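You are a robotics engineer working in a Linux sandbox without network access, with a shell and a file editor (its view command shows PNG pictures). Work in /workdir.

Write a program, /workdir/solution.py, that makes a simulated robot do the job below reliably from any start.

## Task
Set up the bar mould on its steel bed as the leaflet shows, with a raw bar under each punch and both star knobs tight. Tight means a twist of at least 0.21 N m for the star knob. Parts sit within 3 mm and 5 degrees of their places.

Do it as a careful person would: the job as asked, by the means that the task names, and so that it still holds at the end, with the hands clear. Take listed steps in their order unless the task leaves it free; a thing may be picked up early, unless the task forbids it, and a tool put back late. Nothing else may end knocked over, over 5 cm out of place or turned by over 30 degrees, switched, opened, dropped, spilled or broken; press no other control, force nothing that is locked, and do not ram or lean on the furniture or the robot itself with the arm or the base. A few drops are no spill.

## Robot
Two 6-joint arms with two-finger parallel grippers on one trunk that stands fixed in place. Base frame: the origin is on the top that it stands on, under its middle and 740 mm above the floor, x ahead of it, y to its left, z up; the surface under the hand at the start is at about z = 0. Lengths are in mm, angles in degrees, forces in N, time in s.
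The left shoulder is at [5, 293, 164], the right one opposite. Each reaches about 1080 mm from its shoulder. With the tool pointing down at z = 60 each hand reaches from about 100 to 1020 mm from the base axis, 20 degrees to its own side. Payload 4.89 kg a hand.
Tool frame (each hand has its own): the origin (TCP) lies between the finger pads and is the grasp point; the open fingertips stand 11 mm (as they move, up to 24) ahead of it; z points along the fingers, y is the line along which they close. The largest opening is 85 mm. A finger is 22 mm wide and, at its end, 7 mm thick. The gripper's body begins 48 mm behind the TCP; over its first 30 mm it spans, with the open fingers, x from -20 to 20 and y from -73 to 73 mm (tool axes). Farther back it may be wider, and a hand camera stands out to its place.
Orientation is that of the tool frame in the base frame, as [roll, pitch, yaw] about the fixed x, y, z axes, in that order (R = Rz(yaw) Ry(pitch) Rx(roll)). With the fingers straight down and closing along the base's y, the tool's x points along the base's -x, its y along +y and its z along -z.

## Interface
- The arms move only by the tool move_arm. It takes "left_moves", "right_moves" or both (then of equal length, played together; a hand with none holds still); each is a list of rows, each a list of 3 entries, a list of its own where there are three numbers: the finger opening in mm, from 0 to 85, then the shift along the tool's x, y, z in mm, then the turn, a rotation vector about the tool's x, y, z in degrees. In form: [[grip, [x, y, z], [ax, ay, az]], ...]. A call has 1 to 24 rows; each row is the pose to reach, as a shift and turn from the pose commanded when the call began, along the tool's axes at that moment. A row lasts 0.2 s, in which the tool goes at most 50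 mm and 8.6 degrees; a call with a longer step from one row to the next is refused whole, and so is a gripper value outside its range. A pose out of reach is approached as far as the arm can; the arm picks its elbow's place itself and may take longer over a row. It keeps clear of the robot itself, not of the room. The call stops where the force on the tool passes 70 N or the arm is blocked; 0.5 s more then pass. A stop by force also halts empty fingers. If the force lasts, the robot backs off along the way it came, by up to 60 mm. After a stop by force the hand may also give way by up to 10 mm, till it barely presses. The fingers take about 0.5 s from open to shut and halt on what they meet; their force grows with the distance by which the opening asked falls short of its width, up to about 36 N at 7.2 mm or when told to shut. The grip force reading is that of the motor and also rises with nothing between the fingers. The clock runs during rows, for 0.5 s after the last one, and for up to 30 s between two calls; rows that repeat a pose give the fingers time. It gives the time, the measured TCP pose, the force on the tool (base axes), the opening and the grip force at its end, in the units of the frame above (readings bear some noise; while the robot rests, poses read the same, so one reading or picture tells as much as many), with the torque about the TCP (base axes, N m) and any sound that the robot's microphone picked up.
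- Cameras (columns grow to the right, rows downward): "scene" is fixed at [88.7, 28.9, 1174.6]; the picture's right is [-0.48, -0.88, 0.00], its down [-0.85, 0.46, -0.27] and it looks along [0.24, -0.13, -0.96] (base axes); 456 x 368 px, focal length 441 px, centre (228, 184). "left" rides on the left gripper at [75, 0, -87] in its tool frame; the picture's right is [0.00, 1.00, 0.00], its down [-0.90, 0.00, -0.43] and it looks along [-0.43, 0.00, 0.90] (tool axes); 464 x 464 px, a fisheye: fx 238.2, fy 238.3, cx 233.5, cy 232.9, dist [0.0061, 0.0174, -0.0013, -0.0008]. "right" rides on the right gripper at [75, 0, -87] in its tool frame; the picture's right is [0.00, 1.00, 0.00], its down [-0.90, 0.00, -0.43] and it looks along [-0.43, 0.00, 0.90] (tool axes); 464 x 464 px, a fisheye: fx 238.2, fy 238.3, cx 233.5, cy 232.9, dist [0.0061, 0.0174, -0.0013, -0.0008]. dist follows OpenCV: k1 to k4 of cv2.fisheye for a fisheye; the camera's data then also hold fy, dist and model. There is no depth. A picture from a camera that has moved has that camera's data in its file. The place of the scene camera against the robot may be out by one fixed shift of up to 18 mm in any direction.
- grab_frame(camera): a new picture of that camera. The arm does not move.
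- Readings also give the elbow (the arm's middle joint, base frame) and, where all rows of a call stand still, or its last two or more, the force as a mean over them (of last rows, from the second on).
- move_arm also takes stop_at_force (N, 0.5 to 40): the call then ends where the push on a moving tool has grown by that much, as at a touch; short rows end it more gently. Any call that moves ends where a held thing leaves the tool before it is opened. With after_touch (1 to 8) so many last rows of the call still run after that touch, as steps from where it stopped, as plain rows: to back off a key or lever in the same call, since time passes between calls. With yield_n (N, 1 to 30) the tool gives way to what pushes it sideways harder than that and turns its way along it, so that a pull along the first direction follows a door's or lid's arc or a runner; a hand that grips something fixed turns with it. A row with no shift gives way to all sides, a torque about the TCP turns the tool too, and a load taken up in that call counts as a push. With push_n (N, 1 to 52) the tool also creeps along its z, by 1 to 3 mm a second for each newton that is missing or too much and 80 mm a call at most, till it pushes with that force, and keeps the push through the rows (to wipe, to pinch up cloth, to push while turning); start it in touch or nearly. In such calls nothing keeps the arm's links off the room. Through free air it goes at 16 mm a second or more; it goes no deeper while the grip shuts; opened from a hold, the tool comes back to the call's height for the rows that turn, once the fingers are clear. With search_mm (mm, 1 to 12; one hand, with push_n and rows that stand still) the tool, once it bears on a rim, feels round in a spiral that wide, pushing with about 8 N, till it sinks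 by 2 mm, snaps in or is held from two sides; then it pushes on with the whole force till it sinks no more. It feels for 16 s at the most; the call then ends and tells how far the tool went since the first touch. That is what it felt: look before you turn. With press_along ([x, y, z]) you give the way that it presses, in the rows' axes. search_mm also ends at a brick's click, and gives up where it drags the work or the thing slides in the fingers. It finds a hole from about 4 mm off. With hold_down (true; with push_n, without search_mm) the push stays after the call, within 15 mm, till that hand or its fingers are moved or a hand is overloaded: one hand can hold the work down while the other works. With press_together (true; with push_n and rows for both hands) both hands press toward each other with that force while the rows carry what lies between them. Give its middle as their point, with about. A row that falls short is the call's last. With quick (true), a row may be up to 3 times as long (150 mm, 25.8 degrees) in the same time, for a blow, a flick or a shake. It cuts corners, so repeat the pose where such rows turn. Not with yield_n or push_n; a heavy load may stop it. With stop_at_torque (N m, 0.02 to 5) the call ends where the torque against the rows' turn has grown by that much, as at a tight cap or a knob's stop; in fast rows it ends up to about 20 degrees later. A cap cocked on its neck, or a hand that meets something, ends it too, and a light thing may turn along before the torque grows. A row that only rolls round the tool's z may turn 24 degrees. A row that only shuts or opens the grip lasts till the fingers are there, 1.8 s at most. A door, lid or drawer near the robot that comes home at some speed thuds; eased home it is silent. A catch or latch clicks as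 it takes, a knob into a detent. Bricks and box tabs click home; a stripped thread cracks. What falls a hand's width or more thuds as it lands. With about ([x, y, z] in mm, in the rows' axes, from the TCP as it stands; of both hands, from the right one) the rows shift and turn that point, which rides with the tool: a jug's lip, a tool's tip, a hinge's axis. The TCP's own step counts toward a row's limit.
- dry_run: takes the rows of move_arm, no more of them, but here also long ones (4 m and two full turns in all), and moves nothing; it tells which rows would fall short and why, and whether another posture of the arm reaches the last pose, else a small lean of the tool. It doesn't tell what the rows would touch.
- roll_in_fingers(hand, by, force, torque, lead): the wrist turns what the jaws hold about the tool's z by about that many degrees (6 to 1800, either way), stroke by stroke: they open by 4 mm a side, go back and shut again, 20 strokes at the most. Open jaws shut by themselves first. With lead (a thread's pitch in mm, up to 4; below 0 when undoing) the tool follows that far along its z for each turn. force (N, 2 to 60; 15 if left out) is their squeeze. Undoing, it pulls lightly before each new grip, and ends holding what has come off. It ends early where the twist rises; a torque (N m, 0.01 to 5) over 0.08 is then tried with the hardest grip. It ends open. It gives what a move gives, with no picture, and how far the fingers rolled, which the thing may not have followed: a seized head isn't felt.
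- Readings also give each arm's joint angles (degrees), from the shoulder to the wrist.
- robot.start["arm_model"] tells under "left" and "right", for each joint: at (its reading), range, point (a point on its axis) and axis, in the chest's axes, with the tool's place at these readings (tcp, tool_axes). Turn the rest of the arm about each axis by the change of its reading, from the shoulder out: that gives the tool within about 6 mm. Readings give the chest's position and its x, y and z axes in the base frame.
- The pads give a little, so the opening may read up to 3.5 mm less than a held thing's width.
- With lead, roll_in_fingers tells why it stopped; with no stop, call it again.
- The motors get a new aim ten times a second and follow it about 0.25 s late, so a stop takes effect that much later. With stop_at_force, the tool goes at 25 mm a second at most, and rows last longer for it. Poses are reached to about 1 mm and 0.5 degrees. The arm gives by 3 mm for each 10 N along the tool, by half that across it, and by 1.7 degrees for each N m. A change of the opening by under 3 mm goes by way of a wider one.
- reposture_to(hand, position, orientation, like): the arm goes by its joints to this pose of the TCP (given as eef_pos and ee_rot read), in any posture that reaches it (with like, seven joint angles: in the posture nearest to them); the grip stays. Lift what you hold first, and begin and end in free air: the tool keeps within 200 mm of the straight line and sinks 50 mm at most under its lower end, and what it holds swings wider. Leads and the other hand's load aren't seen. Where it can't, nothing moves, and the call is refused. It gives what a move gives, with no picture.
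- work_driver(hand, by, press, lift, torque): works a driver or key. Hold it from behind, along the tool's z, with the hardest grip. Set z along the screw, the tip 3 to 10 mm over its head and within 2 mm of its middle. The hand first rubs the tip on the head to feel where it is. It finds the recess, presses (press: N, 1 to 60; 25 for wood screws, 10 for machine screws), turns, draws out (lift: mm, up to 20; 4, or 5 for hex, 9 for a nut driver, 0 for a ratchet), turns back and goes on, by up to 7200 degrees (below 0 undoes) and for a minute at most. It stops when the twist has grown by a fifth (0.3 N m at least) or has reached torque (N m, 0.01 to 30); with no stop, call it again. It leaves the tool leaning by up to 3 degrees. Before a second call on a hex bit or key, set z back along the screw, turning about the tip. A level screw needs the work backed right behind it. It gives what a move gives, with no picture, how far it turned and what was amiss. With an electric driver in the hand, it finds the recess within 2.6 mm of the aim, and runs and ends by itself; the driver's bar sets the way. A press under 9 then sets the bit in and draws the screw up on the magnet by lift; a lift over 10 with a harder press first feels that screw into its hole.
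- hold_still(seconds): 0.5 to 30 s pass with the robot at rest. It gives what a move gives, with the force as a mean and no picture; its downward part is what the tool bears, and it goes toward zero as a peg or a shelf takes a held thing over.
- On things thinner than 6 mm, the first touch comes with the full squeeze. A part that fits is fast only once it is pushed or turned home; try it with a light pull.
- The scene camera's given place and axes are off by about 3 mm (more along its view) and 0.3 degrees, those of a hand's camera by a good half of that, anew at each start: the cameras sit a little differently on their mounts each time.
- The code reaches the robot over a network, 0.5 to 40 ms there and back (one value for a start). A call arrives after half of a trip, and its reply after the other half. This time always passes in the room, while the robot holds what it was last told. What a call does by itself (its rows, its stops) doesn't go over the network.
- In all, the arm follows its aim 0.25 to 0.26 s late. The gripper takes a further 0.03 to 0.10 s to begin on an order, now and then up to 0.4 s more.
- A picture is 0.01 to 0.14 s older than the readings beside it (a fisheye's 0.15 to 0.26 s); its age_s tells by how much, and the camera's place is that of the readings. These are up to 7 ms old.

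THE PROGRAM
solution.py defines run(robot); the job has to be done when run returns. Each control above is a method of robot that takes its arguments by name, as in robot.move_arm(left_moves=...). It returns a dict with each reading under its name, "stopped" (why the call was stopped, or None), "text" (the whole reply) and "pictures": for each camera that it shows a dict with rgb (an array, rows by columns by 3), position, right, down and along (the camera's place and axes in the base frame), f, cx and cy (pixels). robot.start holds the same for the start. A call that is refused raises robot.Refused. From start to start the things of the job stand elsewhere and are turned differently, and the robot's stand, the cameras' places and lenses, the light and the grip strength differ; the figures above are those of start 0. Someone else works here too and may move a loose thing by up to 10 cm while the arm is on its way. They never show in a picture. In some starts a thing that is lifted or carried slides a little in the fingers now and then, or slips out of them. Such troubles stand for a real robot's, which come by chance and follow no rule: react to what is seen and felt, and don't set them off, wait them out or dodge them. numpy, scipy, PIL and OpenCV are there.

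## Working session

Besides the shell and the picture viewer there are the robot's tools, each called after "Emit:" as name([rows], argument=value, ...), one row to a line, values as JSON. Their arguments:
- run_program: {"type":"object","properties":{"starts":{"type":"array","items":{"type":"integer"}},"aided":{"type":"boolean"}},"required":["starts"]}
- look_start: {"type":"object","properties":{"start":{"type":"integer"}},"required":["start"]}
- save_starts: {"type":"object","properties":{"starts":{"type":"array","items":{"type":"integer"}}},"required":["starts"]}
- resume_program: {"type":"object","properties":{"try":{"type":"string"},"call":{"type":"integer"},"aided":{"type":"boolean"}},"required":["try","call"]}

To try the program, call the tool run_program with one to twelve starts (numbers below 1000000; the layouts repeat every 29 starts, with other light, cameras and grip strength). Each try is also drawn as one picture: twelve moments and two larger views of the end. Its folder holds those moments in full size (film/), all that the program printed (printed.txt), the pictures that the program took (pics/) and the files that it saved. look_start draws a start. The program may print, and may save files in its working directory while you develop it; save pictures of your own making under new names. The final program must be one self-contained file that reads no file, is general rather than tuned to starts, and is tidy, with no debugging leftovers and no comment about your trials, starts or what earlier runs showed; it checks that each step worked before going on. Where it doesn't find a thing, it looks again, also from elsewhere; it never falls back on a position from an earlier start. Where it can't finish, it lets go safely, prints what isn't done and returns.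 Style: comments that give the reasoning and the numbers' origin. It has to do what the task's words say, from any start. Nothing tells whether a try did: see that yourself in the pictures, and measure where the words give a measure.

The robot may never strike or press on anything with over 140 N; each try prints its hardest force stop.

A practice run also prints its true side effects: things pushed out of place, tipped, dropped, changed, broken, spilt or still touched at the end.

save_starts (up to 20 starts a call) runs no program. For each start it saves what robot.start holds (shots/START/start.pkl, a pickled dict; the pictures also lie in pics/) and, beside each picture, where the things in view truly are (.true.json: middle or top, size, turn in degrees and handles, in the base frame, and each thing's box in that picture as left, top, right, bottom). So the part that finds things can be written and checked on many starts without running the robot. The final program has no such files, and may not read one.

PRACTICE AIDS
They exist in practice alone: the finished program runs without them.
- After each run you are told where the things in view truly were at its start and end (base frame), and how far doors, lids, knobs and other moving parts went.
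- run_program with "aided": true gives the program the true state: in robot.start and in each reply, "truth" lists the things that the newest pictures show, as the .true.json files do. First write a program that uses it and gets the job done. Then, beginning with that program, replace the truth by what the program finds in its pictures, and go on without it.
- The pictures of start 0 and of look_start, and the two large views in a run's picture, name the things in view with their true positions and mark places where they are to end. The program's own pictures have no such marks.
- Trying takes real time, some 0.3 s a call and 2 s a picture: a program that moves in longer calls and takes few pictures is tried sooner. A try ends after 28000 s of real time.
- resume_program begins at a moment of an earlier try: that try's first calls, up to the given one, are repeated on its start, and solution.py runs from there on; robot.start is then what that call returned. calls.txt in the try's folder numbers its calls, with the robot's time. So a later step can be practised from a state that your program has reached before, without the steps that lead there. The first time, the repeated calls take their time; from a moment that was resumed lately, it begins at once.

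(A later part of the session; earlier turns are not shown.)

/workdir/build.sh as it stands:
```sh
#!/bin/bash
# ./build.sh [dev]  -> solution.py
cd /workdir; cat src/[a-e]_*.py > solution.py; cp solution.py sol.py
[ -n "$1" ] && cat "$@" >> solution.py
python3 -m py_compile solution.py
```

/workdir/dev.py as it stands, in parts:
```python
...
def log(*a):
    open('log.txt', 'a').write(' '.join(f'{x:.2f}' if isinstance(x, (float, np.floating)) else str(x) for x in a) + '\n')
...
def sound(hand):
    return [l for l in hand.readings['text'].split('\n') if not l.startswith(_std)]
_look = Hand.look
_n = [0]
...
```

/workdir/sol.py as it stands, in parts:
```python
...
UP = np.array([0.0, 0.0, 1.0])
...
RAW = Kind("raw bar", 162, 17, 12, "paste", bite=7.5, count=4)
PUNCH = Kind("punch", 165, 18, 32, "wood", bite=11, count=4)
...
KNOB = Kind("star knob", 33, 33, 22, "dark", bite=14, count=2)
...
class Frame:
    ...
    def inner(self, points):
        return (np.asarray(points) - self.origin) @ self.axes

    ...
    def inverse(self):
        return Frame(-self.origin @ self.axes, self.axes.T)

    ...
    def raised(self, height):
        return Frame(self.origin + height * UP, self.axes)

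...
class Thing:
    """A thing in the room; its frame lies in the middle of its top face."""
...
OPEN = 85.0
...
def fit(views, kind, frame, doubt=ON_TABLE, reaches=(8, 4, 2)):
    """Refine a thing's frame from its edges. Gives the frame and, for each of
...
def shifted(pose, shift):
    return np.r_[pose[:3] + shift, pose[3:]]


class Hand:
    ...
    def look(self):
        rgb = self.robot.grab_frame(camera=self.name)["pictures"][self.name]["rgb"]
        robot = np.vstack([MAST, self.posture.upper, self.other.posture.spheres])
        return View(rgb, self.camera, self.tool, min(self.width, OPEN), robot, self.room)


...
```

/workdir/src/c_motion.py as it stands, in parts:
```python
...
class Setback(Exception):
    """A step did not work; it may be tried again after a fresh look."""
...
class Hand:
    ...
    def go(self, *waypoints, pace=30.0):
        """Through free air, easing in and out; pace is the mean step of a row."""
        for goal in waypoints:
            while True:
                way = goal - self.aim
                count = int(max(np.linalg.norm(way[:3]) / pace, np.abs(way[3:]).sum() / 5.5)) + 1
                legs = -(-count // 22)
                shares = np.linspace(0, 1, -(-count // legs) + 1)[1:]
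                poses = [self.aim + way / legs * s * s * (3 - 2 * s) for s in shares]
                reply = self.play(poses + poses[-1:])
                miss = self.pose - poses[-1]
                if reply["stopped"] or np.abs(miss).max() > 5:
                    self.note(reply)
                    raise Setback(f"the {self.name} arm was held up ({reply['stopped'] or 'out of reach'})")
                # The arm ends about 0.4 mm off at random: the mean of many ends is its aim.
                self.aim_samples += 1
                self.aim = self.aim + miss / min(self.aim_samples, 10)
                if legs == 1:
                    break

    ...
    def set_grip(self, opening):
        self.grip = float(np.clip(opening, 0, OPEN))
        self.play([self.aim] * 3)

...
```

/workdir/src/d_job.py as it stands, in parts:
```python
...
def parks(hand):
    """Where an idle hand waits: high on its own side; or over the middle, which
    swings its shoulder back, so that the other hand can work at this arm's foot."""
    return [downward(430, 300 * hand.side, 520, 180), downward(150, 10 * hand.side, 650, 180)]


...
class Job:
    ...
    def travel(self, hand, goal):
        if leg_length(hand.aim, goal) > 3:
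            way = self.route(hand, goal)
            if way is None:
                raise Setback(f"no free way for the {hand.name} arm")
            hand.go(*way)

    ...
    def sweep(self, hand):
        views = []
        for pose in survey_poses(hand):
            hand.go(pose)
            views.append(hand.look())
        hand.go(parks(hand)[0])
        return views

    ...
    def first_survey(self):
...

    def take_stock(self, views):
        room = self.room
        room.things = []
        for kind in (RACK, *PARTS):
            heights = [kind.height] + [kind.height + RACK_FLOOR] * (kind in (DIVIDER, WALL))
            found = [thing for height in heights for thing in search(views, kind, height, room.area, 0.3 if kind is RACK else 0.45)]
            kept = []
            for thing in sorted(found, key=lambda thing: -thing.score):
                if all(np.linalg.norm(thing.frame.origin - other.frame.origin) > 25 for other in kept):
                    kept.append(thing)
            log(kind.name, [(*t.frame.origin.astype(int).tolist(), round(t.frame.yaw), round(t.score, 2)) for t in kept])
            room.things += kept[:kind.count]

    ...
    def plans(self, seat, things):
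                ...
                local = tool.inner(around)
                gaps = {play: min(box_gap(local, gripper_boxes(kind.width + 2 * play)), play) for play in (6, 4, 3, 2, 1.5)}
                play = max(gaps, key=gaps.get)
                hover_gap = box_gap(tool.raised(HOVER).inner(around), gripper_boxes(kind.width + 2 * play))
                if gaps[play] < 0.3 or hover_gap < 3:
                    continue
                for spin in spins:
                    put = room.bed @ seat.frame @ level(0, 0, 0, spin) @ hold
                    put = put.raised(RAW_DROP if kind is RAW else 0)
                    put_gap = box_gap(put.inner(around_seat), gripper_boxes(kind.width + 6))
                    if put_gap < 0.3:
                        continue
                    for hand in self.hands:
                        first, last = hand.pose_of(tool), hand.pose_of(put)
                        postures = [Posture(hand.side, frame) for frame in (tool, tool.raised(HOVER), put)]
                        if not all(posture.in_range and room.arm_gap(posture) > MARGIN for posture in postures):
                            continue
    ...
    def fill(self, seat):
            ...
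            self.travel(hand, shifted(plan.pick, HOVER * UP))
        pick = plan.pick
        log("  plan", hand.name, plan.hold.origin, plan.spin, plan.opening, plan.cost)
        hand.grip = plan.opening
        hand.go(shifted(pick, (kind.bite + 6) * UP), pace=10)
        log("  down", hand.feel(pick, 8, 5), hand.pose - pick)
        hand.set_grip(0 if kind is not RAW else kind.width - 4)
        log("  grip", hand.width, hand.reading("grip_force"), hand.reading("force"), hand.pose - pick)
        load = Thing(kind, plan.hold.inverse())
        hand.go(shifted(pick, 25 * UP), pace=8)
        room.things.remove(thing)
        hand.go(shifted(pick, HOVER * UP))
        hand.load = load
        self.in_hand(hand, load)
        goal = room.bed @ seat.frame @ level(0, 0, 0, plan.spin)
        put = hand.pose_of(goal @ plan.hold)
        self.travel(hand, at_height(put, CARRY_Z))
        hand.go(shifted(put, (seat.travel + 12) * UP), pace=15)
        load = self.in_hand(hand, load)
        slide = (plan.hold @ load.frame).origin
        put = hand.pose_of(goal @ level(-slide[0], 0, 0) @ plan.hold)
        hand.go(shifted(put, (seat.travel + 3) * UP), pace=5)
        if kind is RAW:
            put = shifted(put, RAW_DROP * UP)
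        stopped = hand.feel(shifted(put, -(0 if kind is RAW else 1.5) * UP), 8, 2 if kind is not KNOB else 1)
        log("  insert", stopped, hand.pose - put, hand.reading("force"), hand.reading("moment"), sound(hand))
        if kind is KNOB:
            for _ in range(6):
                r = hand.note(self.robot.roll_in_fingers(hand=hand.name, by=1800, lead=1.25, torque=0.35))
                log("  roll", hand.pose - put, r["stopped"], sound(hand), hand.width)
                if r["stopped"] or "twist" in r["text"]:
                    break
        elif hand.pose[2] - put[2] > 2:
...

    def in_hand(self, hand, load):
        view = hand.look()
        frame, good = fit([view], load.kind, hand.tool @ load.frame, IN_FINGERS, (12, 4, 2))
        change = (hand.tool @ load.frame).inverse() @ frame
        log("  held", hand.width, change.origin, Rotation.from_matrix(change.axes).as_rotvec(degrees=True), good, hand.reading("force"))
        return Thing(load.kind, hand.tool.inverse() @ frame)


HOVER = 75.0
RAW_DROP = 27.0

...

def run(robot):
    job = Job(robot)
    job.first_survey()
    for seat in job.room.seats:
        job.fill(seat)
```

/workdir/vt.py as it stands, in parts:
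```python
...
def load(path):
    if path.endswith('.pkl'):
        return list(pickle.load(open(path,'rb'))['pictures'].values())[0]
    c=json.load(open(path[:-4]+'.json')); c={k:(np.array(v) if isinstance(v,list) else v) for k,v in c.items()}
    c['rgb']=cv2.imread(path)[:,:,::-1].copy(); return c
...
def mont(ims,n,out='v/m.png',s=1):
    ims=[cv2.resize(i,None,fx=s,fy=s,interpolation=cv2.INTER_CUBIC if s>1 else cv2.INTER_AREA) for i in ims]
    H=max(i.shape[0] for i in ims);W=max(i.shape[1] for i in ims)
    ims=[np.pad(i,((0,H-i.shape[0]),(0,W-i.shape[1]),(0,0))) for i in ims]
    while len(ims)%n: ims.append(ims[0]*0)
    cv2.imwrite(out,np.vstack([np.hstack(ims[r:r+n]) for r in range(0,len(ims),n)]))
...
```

View /workdir/v/m.png

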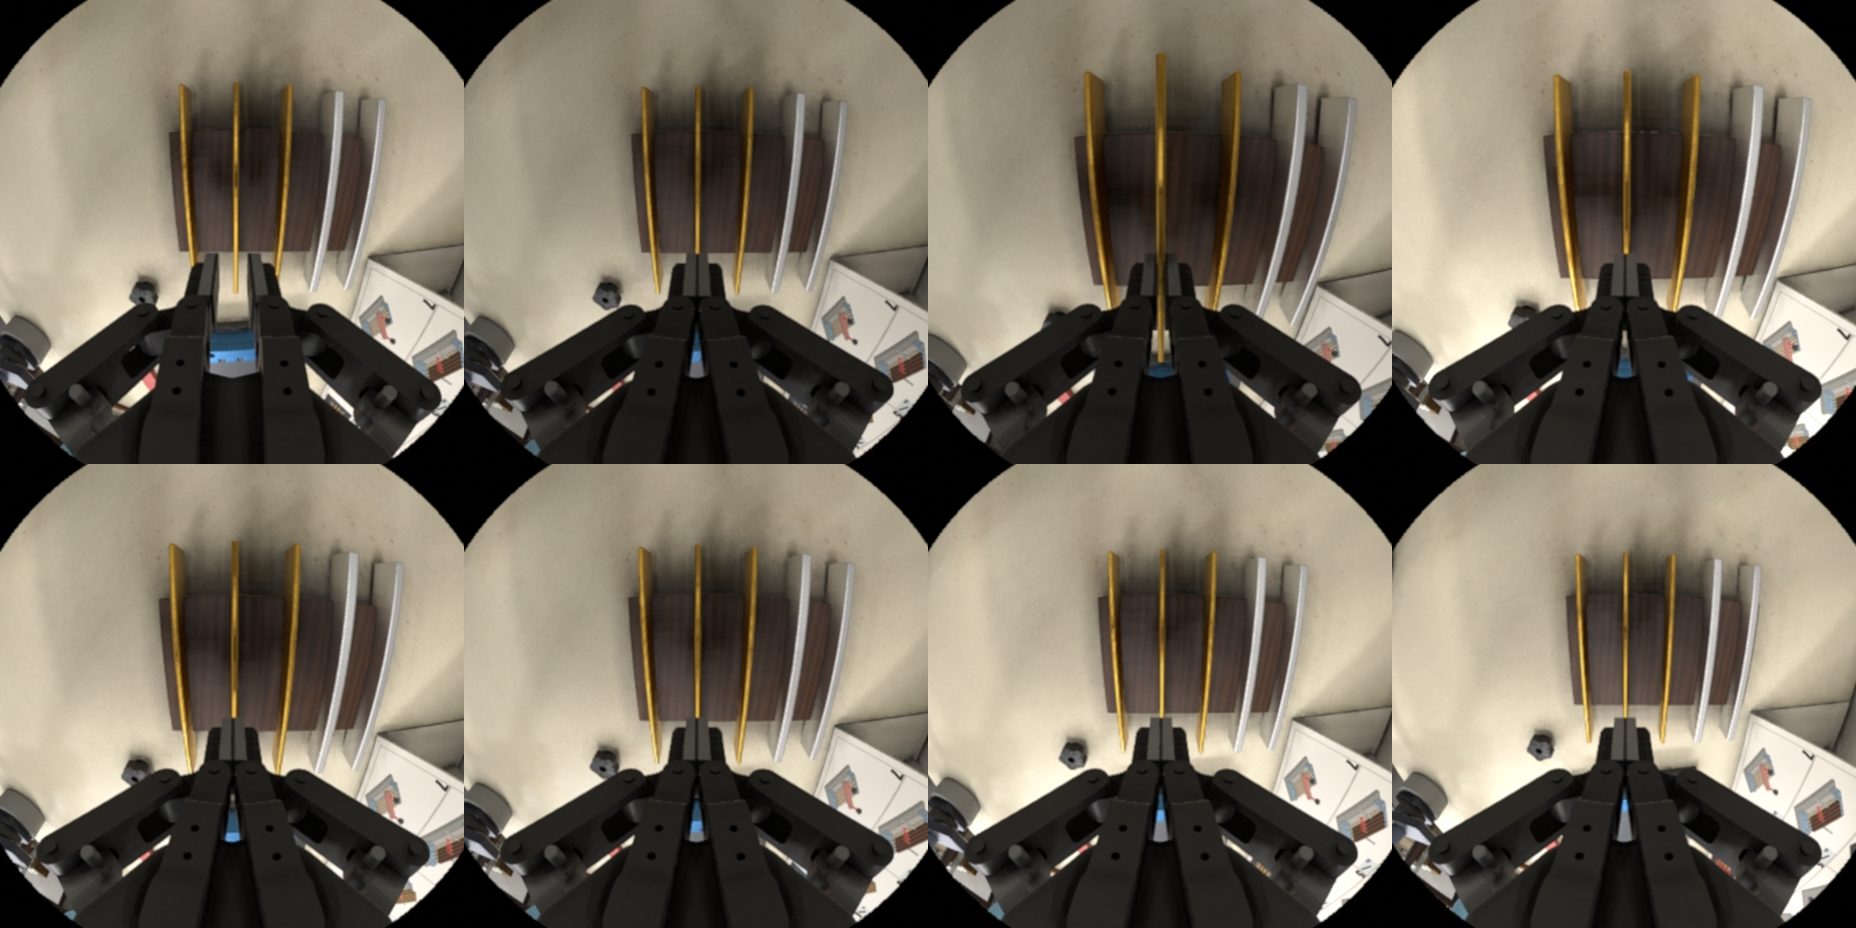

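```bash
cd /workdir && python3 - <<'E'
s=open('src/d_job.py').read()
s=s[:s.index("def run(robot)")]+'''def run(robot):
    job = Job(robot)
    job.first_survey()
    for seat in job.room.seats:
        for _ in range(3):
            try:
                job.fill(seat)
                break
            except Setback as setback:
                log("SETBACK", setback)
                job.recover()
        else:
            return
'''
s=s.replace('''    def take_stock(self, views):''','''    def recover(self):
        for hand in sorted(self.hands, key=lambda hand: hand.aim[2]):
            if hand.load and hand.width > 2:
                raise RuntimeError("still held")
            hand.load = None
            self.travel(hand, parks(hand)[0])
            hand.set_grip(OPEN)
        self.take_stock([view for hand in self.hands for view in self.sweep(hand)])

    def take_stock(self, views):''')
s=s.replace('''            kept = []
''','''            kept = []
            found = [t for t in found if (abs(room.bed.inner(t.frame.origin)[:2]) > (115, 90)).any()]
''')
s=s.replace("kept[:kind.count]","kept[:kind.count - sum(seat.filled for seat in room.seats if seat.kind is kind)]")
s=s.replace('''    def in_hand(self, hand, load):
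''','''    def in_hand(self, hand, load):
        if hand.width < 1.5:
            raise Setback("lost")
''')
open('src/d_job.py','w').write(s)
s=open('src/c_motion.py').read()
s=s.replace('''                miss = self.pose - poses[-1]
''','''                if reply["stopped"] and not self.load and "left the tool" in reply["stopped"]:
                    continue    # late news of a loss that is known
                miss = self.pose - poses[-1]
''')
open('src/c_motion.py','w').write(s)
s=open('dev.py').read()
s=s.replace("    return [l for l in hand.readings['text'].split('\\n') if not l.startswith(_std)]","    return (hand.readings['stopped'] or '')[:90]")
open('dev.py','w').write(s)
E
./build.sh dev.py
```

```text
(no output)
```

Emit:
run_program(starts=[0])

```text
start 0: the program ran to its end; ended at 581 s after 392 calls; force stops 0; side effects: none; picture: runs/016_start0/film.png
truly, at the start (base frame, mm): steel mould bed middle [419.0, -41.0, 41.0], turned -88.0 degrees; slotted end block middle [113.0, 47.0, 15.0], turned 30.0 degrees; slotted end block middle [225.0, 243.0, 15.0], turned -15.0 degrees; brass divider middle [384.0, 241.0, 23.0], turned -94.0 degrees; brass divider middle [422.0, 238.0, 23.0], turned -94.0 degrees; brass divider middle [460.0, 236.0, 23.0], turned -94.0 degrees; thick side wall middle [498.0, 233.0, 23.0], turned -94.0 degrees; thick side wall middle [536.0, 231.0, 23.0], turned -94.0 degrees; raw paste bar middle [142.0, -272.0, 6.0], turned -31.0 degrees; wooden punch middle [402.0, -298.0, 16.0], turned -89.0 degrees; raw paste bar middle [253.0, -312.0, 6.0], turned 88.0 degrees; wooden punch middle [436.0, -284.0, 16.0], turned -90.0 degrees; raw paste bar middle [310.0, -279.0, 6.0], turned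 87.0 degrees; wooden punch middle [505.0, -259.0, 16.0], turned -97.0 degrees; raw paste bar middle [357.0, -258.0, 6.0], turned 91.0 degrees; wooden punch middle [674.0, -352.0, 16.0], turned 42.0 degrees
truly, at the end (base frame, mm): steel mould bed middle [419.0, -41.0, 41.0], turned -88.0 degrees; slotted end block middle [415.0, 54.0, 29.0], turned 92.0 degrees; slotted end block middle [423.0, -136.0, 29.0], turned -88.0 degrees; brass divider middle [442.0, -39.0, 29.0], turned -88.0 degrees; brass divider middle [419.0, -42.0, 29.0], turned -88.0 degrees; brass divider middle [397.0, -43.0, 29.0], turned -88.0 degrees; thick side wall middle [372.0, -42.0, 29.0], turned -88.0 degrees; thick side wall middle [466.0, -40.0, 29.0], turned -88.0 degrees; raw paste bar middle [386.0, -40.0, 20.0], turned -88.0 degrees; wooden punch middle [402.0, -298.0, 16.0], turned -89.0 degrees; raw paste bar middle [452.0, -26.0, 36.0], turned 92.0 degrees; wooden punch middle [436.0, -284.0, 16.0], turned -90.0 degrees; raw paste bar middle [408.0, -46.0, 35.0], turned 92.0 degrees; wooden punch middle [430.0, -43.0, 56.0], turned -88.0 degrees; raw paste bar middle [430.0, -60.0, 37.0], turned 92.0 degrees; wooden punch middle [674.0, -352.0, 16.0], turned 42.0 degrees
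```

```bash
cd /workdir && tail -n +30 $(ls -d runs/* | tail -1)/log.txt | grep -v "dry" | cut -c1-160
```

```text
SETBACK no way to grip a brass divider
<24><25><26><27><28><29><30><31>rack [(446, 236, 20, 176, 0.42)]
end block []
brass divider [(422, 236, 38, 86, 0.86), (384, 238, 38, 86, 0.8), (460, 234, 38, 86, 0.77)]
side wall [(536, 230, 38, 86, 0.8), (498, 232, 38, 86, 0.78)]
raw bar [(144, -272, 12, 150, 0.79), (358, -256, 12, 92, 0.77), (312, -276, 12, 88, 0.76), (254, -306, 12, 88, 0.73)]
punch [(674, -352, 32, 42, 0.9), (436, -284, 32, 90, 0.83), (504, -260, 32, 82, 0.82), (402, -298, 32, 90, 0.81)]
clamp bar [(252, -102, 14, 92, 0.87)]
star knob [(192, -72, 22, 0, 0.83), (312, 130, 22, 0, 0.82)]
<32>brass divider seen [422.13 238.25  38.  ] 86.03 [1. 1. 1. 1.] moved [0.13 2.25 0.  ]
  plan left [-15.     0.    10.39] 0 16 3.28
  down False [ 0.31  0.22 -0.19 -0.2  -0.   -0.03]
  grip 3.70 32.8 [0.6 0.1 1.1] [ 0.41  0.22 -0.19 -0.2  -0.    0.07]
<33>  held 3.70 [1.83 0.05 0.58] [-0.    3.79 -0.22] [ 1.  1. nan  1.] [ 0.6 -0.4 -1.4]
<34>  held 3.70 [-2.23 -0.01 -0.16] [ 0.   -6.64 -0.23] [ 1.  1. nan  1.] [-0.4  0.4 -2.3]
  insert True [ 0.2  -0.82 18.49  0.13 -0.27  0.07] [ 0.3 -0.1 -2.2] [ 0.03  0.   -0.03] stopped in row 11 (left hand): the force on the tool changed by as much
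   !! 202.90 ['the left tool went since the first touch: [0.6, -1.2, -12.7]']
  search [ 0.6  -1.22 -0.91  0.13  6.03  0.07] [-0.5  0.2 -1.7] [-0.02  0.    0.02] stopped in row 6 (left hand): it sank and bears again, or is held from two s
  release [ 0.6  -1.22 -1.01  0.03  6.03  0.07] [0.1 0.2 0.3] 
<35>  seated [-1.34 -0.55  1.27] [-0.   -0.41 -0.1 ] [1.   0.98 1.   1.  ]
  bed [0.   0.04 0.  ] -0.05 [0.98 1.   0.57 1.  ] 207.50
<36>brass divider seen [384.24 240.79  38.  ] 85.91 [1. 1. 1. 1.] moved [ 0.24  2.79 -0.  ]
  plan left [-15.     0.    10.39] 0 16 4.33
  down False [ 0.43 -0.03  0.71 -0.1   0.   -0.01]
  grip 3.90 33.1 [-0.3  0.3  0.2] [0.43 0.07 0.91 0.   0.   0.09]
<37>  held 3.90 [2.24 0.09 1.3 ] [-0.    5.2  -0.28] [ 1.  1. nan  1.] [ 0.  -0.5 -2.2]
<38>  held 3.90 [-2.24 -0.02  0.42] [ 0.   -5.47 -0.22] [ 1.  1. nan  1.] [ 0.1  1.7 -1. ]
  insert True [-0.49 -0.48 12.82 -0.07 -0.27 -0.13] [1.  0.  0.2] [0.16 0.03 0.04] stopped in row 14 (left hand): the force on the tool changed by as much as wa
   !! 236.00 ['the left tool went since the first touch: [0.2, -1.5, -12.8]']
  search [ 0.01 -1.98 -0.18 -0.37  1.13  0.27] [-0.8 -0.5  2.1] [0.31 0.01 0.01] stopped in row 6 (left hand): it sank and bears again, or is held from two side
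  release [-0.09 -1.88 -0.18 -0.37  1.13  0.27] [ 0.2 -0.5 -0.3] 
<39>  seated [-0.11  0.12  2.77] [-0.   -0.62 -0.14] [1. 1. 1. 1.]
  bed [0.05 0.18 0.  ] -0.11 [1.   0.95 0.55 0.95] 240.70
<40>brass divider seen [460.17 235.66  38.  ] 85.97 [1. 1. 1. 1.] moved [ 0.17  1.66 -0.  ]
  plan left [-15.     0.    10.39] 0 16 4.31
  down False [-0.32  0.9  -0.79 -0.    0.    0.03]
  grip 4.00 33.1 [-0.2  0.6  0. ] [-0.12  0.8  -0.49 -0.    0.    0.13]
<41>  held 4.00 [1.57 0.07 0.22] [-0.    3.85 -0.2 ] [ 1.  1. nan  1.] [ 0.1  0.1 -2.1]
<42>  held 4.00 [-2.57 -0.04  0.37] [ 0.   -6.24 -0.18] [ 1.  1. nan  1.] [ 0.5 -0.5 -2.3]
  insert True [-0.11 -0.11 11.56  0.13 -0.57 -0.13] [0.5 0.1 1. ] [0.2  0.01 0.06] stopped in row 14 (left hand): the force on the tool changed by as much as wa
   !! 267.70 ['the left tool went since the first touch: [0.7, -0.3, -12.8]']
  search [ 0.59 -0.61 -1.24 -0.07  7.63 -0.23] [-1.   0.9 -0.1] [-0.17  0.03  0.  ] stopped in row 6 (left hand): it sank and bears again, or is held from two s
  release [ 0.59 -0.61 -1.24 -0.07  7.63 -0.23] [ 0.  -0.5  0.6] 
<43>  seated [-0.72 -0.58  0.83] [ 0.   -0.   -0.32] [1. 1. 1. 1.]
  bed [0.24 0.27 0.  ] -0.08 [0.98 0.95 0.45 0.95] 273.10
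<44>side wall seen [536.22 230.47  38.  ] 85.79 [1.   1.   1.   0.92] moved [ 0.22  0.47 -0.  ]
  plan left [-30.     0.    10.48] 0 20 5.23
  down False [ 1.08 -0.05 -0.18 -0.1   0.2  -0.09]
  grip 7.90 36.2 [-0.6  0.5  0.3] [ 0.98 -0.05 -0.28 -0.2  -0.3   0.01]
<45>  held 7.90 [ 2.09 -0.27  2.52] [-0.    5.32 -0.1 ] [1.   1.    nan 0.94] [-1.8  0.4 -1.4]
<46>  held 7.90 [-0.75 -0.38 -0.08] [ 0.   -1.59  0.01] [1.   0.77  nan 0.97] [-0.8 -1.  -0.9]
  insert True [ 0.02 -0.23 -0.16  0.03 -0.37  0.17] [-1.6 -0.2  0.5] [0.05 0.04 0.02] stopped in row 18 (left hand): the force on the tool changed by as much as
  release [ 0.42 -0.53  0.14  0.13 -0.07  0.17] [-0.4  0.   0.4] 
<47>  seated [-8.85  0.46 -9.28] [ 0.   -3.62 -0.42] [0. 1. 1. 1.]
  bed [1.75 0.11 0.  ] -0.05 [0.97 0.97 0.6  0.96] 300.40
<48>side wall seen [498.76 232.67  38.  ] 85.72 [1.   1.   1.   0.87] moved [ 0.76  0.67 -0.  ]
  plan left [-30.     0.    10.48] 0 20 5.20
  down False [ 0.18  0.05 -0.58 -0.2   0.1  -0.22]
  grip 7.90 35.6 [ 0.8 -0.2  0.5] [ 0.18  0.05 -0.58 -0.2   0.1  -0.12]
<49>  held 7.90 [ 7.88 -0.15  4.45] [-0.   11.3  -0.13] [1.   0.94  nan 0.8 ] [ 0.6  0.2 -0.8]
<50>  held 7.90 [-1.14 -0.31 -6.9 ] [-0.   -9.67  0.04] [1.   0.74 0.   0.67] [-0.8  0.  -2.2]
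  insert False [ 0.77 -0.86 -0.48 -0.07  0.03  0.07] [ 0.2 -0.8  0.7] [ 0.27  0.   -0.02] 
  release [ 0.47 -0.66 -1.68 -0.07  0.03  0.07] [-0.2 -0.4  0.5] 
<51>  seated [-16.73  -0.87 -20.07] [ 0.   -3.74 -0.25] [0. 1. 1. 1.]
  bed [ 1.88 -0.17  0.  ] -0.08 [0.92 0.96 0.29 0.97] 327.30
<52>raw bar seen [ 356.88 -257.24   12.  ] 90.99 [0.71 0.91 1.   0.96] moved [-1.12 -1.24 -0.  ]
  plan right [15.   -0.   16.92] 0 29 4.61
  down False [-1.02  0.04 -0.02 -0.   -0.2  -0.29]
  grip 16.80 13.1 [-0.2  0.1  0.3] [-0.92 -0.16  0.08 -0.   -0.2  -0.29]
<53>  held 16.80 [-0.74  0.23 -7.64] [ 0.01 -0.62 -0.1 ] [ nan 1.   0.86 1.  ] [-0.4 -0.5 -0.2]
<54>  held 16.80 [ 5.36 -0.26 23.52] [ 0.   -2.01 -0.08] [ nan 1.   0.71 1.  ] [-1.   1.  -1.1]
  insert False [-0.05 -0.02  0.6   0.07 -0.33  0.07] [-0.6  0.4  1. ] [-0.11 -0.01 -0.03] 
  release [-0.15 -0.02  0.1  -0.13 -0.03  0.07] [-0.3  0.   0.8] 
<55>  seated [ 38.15   0.1  -40.43] [ 0.   16.33  0.04] [1.   0.63 0.   0.96]
  bed [0.13 0.12 0.  ] 0.11 [0.35 0.97 1.   0.99] 357.50
<56>raw bar seen [ 309.94 -278.34   12.  ] 87.41 [0.29 0.85 1.   1.  ] moved [-2.06 -2.34 -0.  ]
  plan right [15.   -0.   16.92] 0 29 4.64
  down False [-0.52  0.16  0.18 -0.1   0.   -0.01]
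  grip 16.80 13.8 [ 0.  -0.7 -0.3] [-0.52  0.16  0.28 -0.1   0.   -0.01]
<57>  held 16.80 [-0.86  0.16 -8.49] [0.01 0.72 0.02] [ nan 1.   0.86 1.  ] [ 0.5 -0.5  0. ]
<58>  held 16.80 [ 4.63 -0.46 20.81] [ 0.   -1.5   0.07] [ nan 0.95 0.71 1.  ] [-0.3  0.  -0.7]
  insert False [ 0.36 -0.4   0.28 -0.03 -0.13  0.17] [0.  0.5 2. ] [-0.11 -0.01  0.02] 
  release [ 0.36 -0.4   0.18 -0.03 -0.13  0.17] [-0.7 -0.3  0.3] 
<59>  seated [-31.14   0.87  16.22] [ -0.   -21.65   1.88] [0.71 0.54 0.   0.89]
  bed [ 0.19 -0.11  0.  ] 0.02 [0.37 0.97 1.   0.95] 381.70
<60>raw bar seen [ 252.86 -312.     12.  ] 88.21 [0.71 0.91 0.43 0.96] moved [-1.14 -6.   -0.  ]
  plan right [60.   -0.   16.92] 0 29 7.62
  down False [-0.04  0.23 -0.12 -0.   -0.1  -0.11]
  grip 16.90 14.2 [-1.3 -0.3  1.2] [-0.04  0.23 -0.12 -0.   -0.1  -0.11]
<61>  held 16.90 [ 0.4   0.03 -5.74] [-0.   -2.2   0.21] [0.   1.    nan 0.93] [-0.1 -0.4 -1.4]
<62>  held 16.90 [-13.61   1.55  12.43] [ 0.01 -1.06  0.04] [0.83 1.    nan 0.91] [ 0.2  0.2 -0.5]
  insert False [ 0.04  0.1   2.71  0.07  0.07 -0.03] [-0.7 -0.7  5. ] [0.07 0.03 0.03] 
   !! 410.20 ['the right tool went since the first touch: [-3.0, -0.3, -4.1]']
  search [-2.86 -0.   -1.49  1.07 -0.13  0.07] [ 1.7 -1.1  0.5] [ 0.01 -0.01  0.  ] stopped in row 6 (right hand): it sank and bears again, or is held from two 
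  release [-2.86 -0.1  -1.59  1.07 -0.13  0.07] [1.4 0.2 1.3] 
<63>  seated [-0.01 -0.02 -5.49] [0.   2.4  1.24] [0.   0.39 0.   0.76]
  bed [ 9.69 -0.04  0.  ] 0.03 [0.85 0.95 0.42 0.95] 414.70
<64>raw bar seen [ 142.97 -272.31   12.  ] 149.08 [1.   0.96 0.43 0.89] moved [-1.03 -0.31 -0.  ]
  plan left [-15.     0.    16.92] 0 29 9.67
  down False [-2.14  0.81  0.98  0.1   0.3  -0.18]
  grip 16.90 13.6 [-0.5 -0.6  0. ] [-2.34  0.91  1.08  0.1  -0.1  -0.18]
<65>  held 16.90 [ -1.29   0.05 -10.34] [-0.01 -1.17  0.11] [0.86 1.    nan 1.  ] [ 0.   0.2 -1. ]
<66>  held 16.90 [-5.01 -2.06 14.18] [-0.   -0.88  0.19] [0.71 1.    nan 1.  ] [-0.8 -0.1  0.1]
  insert False [-0.71 -0.5   0.42  0.13  0.03 -0.13] [ 0.3 -0.8  0.7] [0.15 0.   0.05] 
  release [-0.71 -0.5   0.42  0.13  0.03 -0.13] [-0.4  0.  -0.2] 
<67>  seated [3.9  1.13 1.14] [-0.   -0.78 -0.84] [1.   0.72 0.86 0.69]
  bed [0.24 0.36 0.  ] -0.12 [0.98 0.97 0.29 0.97] 447.50
<68>punch seen [ 505.45 -259.73   32.  ] 82.59 [1. 1. 1. 1.] moved [ 1.45  0.27 -0.  ]
  plan right [15.   -0.   13.39] 0 30 3.60
  down False [0.01 0.26 0.31 0.   0.   0.01]
  grip 17.90 36.0 [-0.3 -0.7  0.6] [0.01 0.26 0.51 0.   0.   0.01]
<69>  held 17.90 [-0.15  0.2  -2.4 ] [ 0.   -0.13 -0.28] [nan  1.  1.  1.] [-0.4 -0.3 -1.1]
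<70>  held 17.70 [ 0.56  0.51 -0.71] [-0.    0.92 -0.16] [ nan 1.   1.   0.91] [-0.1 -1.  -0.3]
  insert True [ 0.09 -0.36 11.14 -0.03 -0.33  0.17] [-0.2  0.3  0.1] [-0.05 -0.02 -0.02] stopped in row 9 (right hand): the force on the tool changed by as much
   !! 486.80 ['the right tool went since the first touch: [-2.5, -1.2, -1.1]']
  search [-2.11 -1.16 10.04  1.27 -0.03  0.17] [ 1.6 -0.9  0.4] [0.02 0.01 0.02] stopped in row 6 (right hand): it sank and bears again, or is held from two sid
  release [-2.11 -1.26  9.94  1.27 -0.03  0.17] [ 0.3 -0.5  0.4] 
<71>  seated [ 2.85 -0.14 25.94] [-0.   20.14 -1.35] [0.86 0.42 0.14 0.96]
  bed [0.4  0.17 0.  ] 0.02 [0.44 0.95 1.   0.97] 491.20
SETBACK no way to grip a punch
<72><73><74><75><76><77><78><79>rack [(462, 236, 20, 176, 0.68)]
end block []
brass divider []
side wall []
raw bar []
punch [(674, -352, 32, 42, 0.87), (402, -298, 32, 90, 0.8), (436, -284, 32, 90, 0.77)]
clamp bar [(252, -102, 14, 92, 0.88)]
star knob [(312, 130, 22, 0, 0.84), (192, -72, 22, 0, 0.82)]
SETBACK no way to grip a punch
<80><81><82><83><84><85><86><87>rack [(462, 236, 20, 176, 0.67)]
end block []
brass divider []
side wall []
raw bar []
punch [(674, -352, 32, 42, 0.91), (436, -284, 32, 90, 0.83), (402, -298, 32, 90, 0.79)]
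clamp bar [(252, -102, 14, 92, 0.89)]
star knob [(312, 130, 22, 0, 0.84), (192, -70, 22, 0, 0.83)]
SETBACK no way to grip a punch
<88><89><90><91><92><93><94><95>rack [(462, 236, 20, 176, 0.72)]
end block []
brass divider []
side wall []
raw bar []
punch [(674, -352, 32, 42, 0.87), (436, -284, 32, 90, 0.8), (402, -298, 32, 90, 0.79)]
clamp bar [(252, -102, 14, 92, 0.88)]
star knob [(310, 130, 22, 0, 0.83), (192, -70, 22, 0, 0.83), (86, -338, 22, 0, 0.46)]
```

```bash
cd /workdir && grep dry runs/016_start0/log.txt | cut -c1-420 | head -5; python3 - <<'E'
s=open('src/d_job.py').read()
s=s.replace("slide = (plan.hold @ load.frame).origin","slide = plan.hold.origin - thing.frame.inner(grasp.origin)")
s=s.replace('''        load = Thing(kind, plan.hold.inverse())
''','''        load, grasp = Thing(kind, plan.hold.inverse()), hand.tool
        if kind is not KNOB:
            frame, good = fit([hand.look()], kind, thing.frame, reaches=(4, 2))
            log("  gripped", thing.frame.inner(frame.origin), frame.yaw - thing.frame.yaw, good, grasp.inner(frame.origin))
            thing.frame = frame
''')
s=s.replace("put.raised(RAW_DROP if kind is RAW else 0)","put.raised(DROP.get(kind, 0))")
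s=s.replace('''        if kind is RAW:
            put = shifted(put, RAW_DROP * UP)
''','''        put = shifted(put, DROP.get(kind, 0) * UP)
''').replace("(0 if kind is RAW else 1.5)","(0 if kind in DROP else 1.5)").replace("RAW_DROP = 27.0","DROP = {RAW: 27.0, PUNCH: 12.5}")
s=s.replace("            self.travel(hand, parks(hand)[0])\n            self.travel(hand.other, park)","            self.travel(hand, parks(hand)[0])\n            self.travel(hand.other, park)")
open('src/d_job.py','w').write(s)
E
./build.sh dev.py
```

```text
(no output)
```

Emit:
run_program(starts=[0])

```text
start 0: the program ran to its end; ended at 253 s after 166 calls; force stops 0; side effects: none; picture: runs/017_start0/film.png
truly, at the start (base frame, mm): steel mould bed middle [419.0, -41.0, 41.0], turned -88.0 degrees; slotted end block middle [113.0, 47.0, 15.0], turned 30.0 degrees; slotted end block middle [225.0, 243.0, 15.0], turned -15.0 degrees; brass divider middle [384.0, 241.0, 23.0], turned -94.0 degrees; brass divider middle [422.0, 238.0, 23.0], turned -94.0 degrees; brass divider middle [460.0, 236.0, 23.0], turned -94.0 degrees; thick side wall middle [498.0, 233.0, 23.0], turned -94.0 degrees; thick side wall middle [536.0, 231.0, 23.0], turned -94.0 degrees; raw paste bar middle [142.0, -272.0, 6.0], turned -31.0 degrees; wooden punch middle [402.0, -298.0, 16.0], turned -89.0 degrees; raw paste bar middle [253.0, -312.0, 6.0], turned 88.0 degrees; wooden punch middle [436.0, -284.0, 16.0], turned -90.0 degrees; raw paste bar middle [310.0, -279.0, 6.0], turned 87.0 degrees; wooden punch middle [505.0, -259.0, 16.0], turned -97.0 degrees; raw paste bar middle [357.0, -258.0, 6.0], turned 91.0 degrees; wooden punch middle [674.0, -352.0, 16.0], turned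 42.0 degrees
truly, at the end (base frame, mm): steel mould bed middle [419.0, -41.0, 41.0], turned -88.0 degrees; slotted end block middle [56.0, 61.0, 15.0], turned 32.0 degrees; slotted end block middle [416.0, 54.0, 29.0], turned 92.0 degrees; brass divider middle [384.0, 241.0, 23.0], turned -94.0 degrees; brass divider middle [422.0, 238.0, 23.0], turned -94.0 degrees; brass divider middle [460.0, 236.0, 23.0], turned -94.0 degrees; thick side wall middle [498.0, 233.0, 23.0], turned -94.0 degrees; thick side wall middle [536.0, 231.0, 23.0], turned -94.0 degrees; raw paste bar middle [142.0, -272.0, 6.0], turned -31.0 degrees; wooden punch middle [402.0, -298.0, 16.0], turned -89.0 degrees; raw paste bar middle [253.0, -312.0, 6.0], turned 88.0 degrees; wooden punch middle [436.0, -284.0, 16.0], turned -90.0 degrees; raw paste bar middle [310.0, -279.0, 6.0], turned 87.0 degrees; wooden punch middle [505.0, -259.0, 16.0], turned -97.0 degrees; raw paste bar middle [357.0, -258.0, 6.0], turned 91.0 degrees; wooden punch middle [674.0, -352.0, 16.0], turned 42.0 degrees
```

```bash
cd /workdir; tail -n +10 $(ls -d runs/* | tail -1)/log.txt | grep -E "gripped|insert|search|roll|!!|SETB|knob|clamp bar s" | sed 's/stopped in row.*//' | cut -c1-260
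```

```text
<17>  gripped [0. 0. 0.] 0.00 [ 0.  0. nan  0.] [45.09 -1.01  3.72]
SETBACK lost
star knob [(312, 130, 22, 0, 0.83), (192, -70, 22, 0, 0.83)]
<27>  gripped [ 0.23 -0.01 -0.  ] 0.07 [nan  1.  1.  1.] [14.28 -0.12  4.35]
  insert False [-0.57 -0.22  0.13 -0.15 -0.02  0.08] [-3.4 -2.9  2.2] [-0.09 -0.02 -0.09] 
SETBACK no way to grip a end block
star knob [(310, 130, 22, 0, 0.83), (192, -72, 22, 0, 0.83)]
SETBACK no way to grip a end block
star knob [(192, -72, 22, 0, 0.84), (312, 130, 22, 0, 0.84), (86, -336, 22, 0, 0.48)]
SETBACK no way to grip a end block
star knob [(192, -72, 22, 0, 0.85), (312, 130, 22, 0, 0.84)]
```

```bash
cd /workdir && sed -n 10,16p runs/017_start0/log.txt | cut -c1-200; grep "end block \[" runs/017_start0/log.txt;  grep dry runs/017_start0/log.txt | cut -c1-420 | head -3; python3 -c "
from vt import *
fs=sorted(f for f in glob.glob('runs/017_start0/pics/*.png') if '/000_' not in f)
f2=sorted(f for f in glob.glob('runs/016_start0/pics/*.png') if '/000_' not in f)
mont([cv2.imread(f) for f in (fs[16],fs[17],f2[34],f2[50],f2[51],f2[66],f2[67],f2[70])],4)"
```

```text
<16>end block seen [112.75  46.66  30.  ] 120.21 [1. 1. 1. 1.] moved [-5.25  0.66 -0.  ]
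  plan left [-45.     0.     4.13] 0 36 10.26
  down False [ 0.91  0.53 -0.33  0.    0.   -0.01]
  grip 0.20 28.3 [ 0.1  0.3 -0.4] [ 0.91  0.43 -0.33  0.    0.1  -0.01]
<17>  gripped [0. 0. 0.] 0.00 [ 0.  0. nan  0.] [45.09 -1.01  3.72]
SETBACK lost
<18><19><20><21><22><23><24><25>rack [(446, 238, 20, 176, 0.4)]
end block [(226, 240, 30, 74, 0.77), (118, 46, 30, 120, 0.64)]
end block [(226, 240, 30, 74, 0.77), (60, 60, 30, 120, 0.57)]
end block [(60, 58, 30, 122, 0.57)]
end block [(60, 60, 30, 120, 0.57)]
end block [(60, 60, 30, 120, 0.57)]
```

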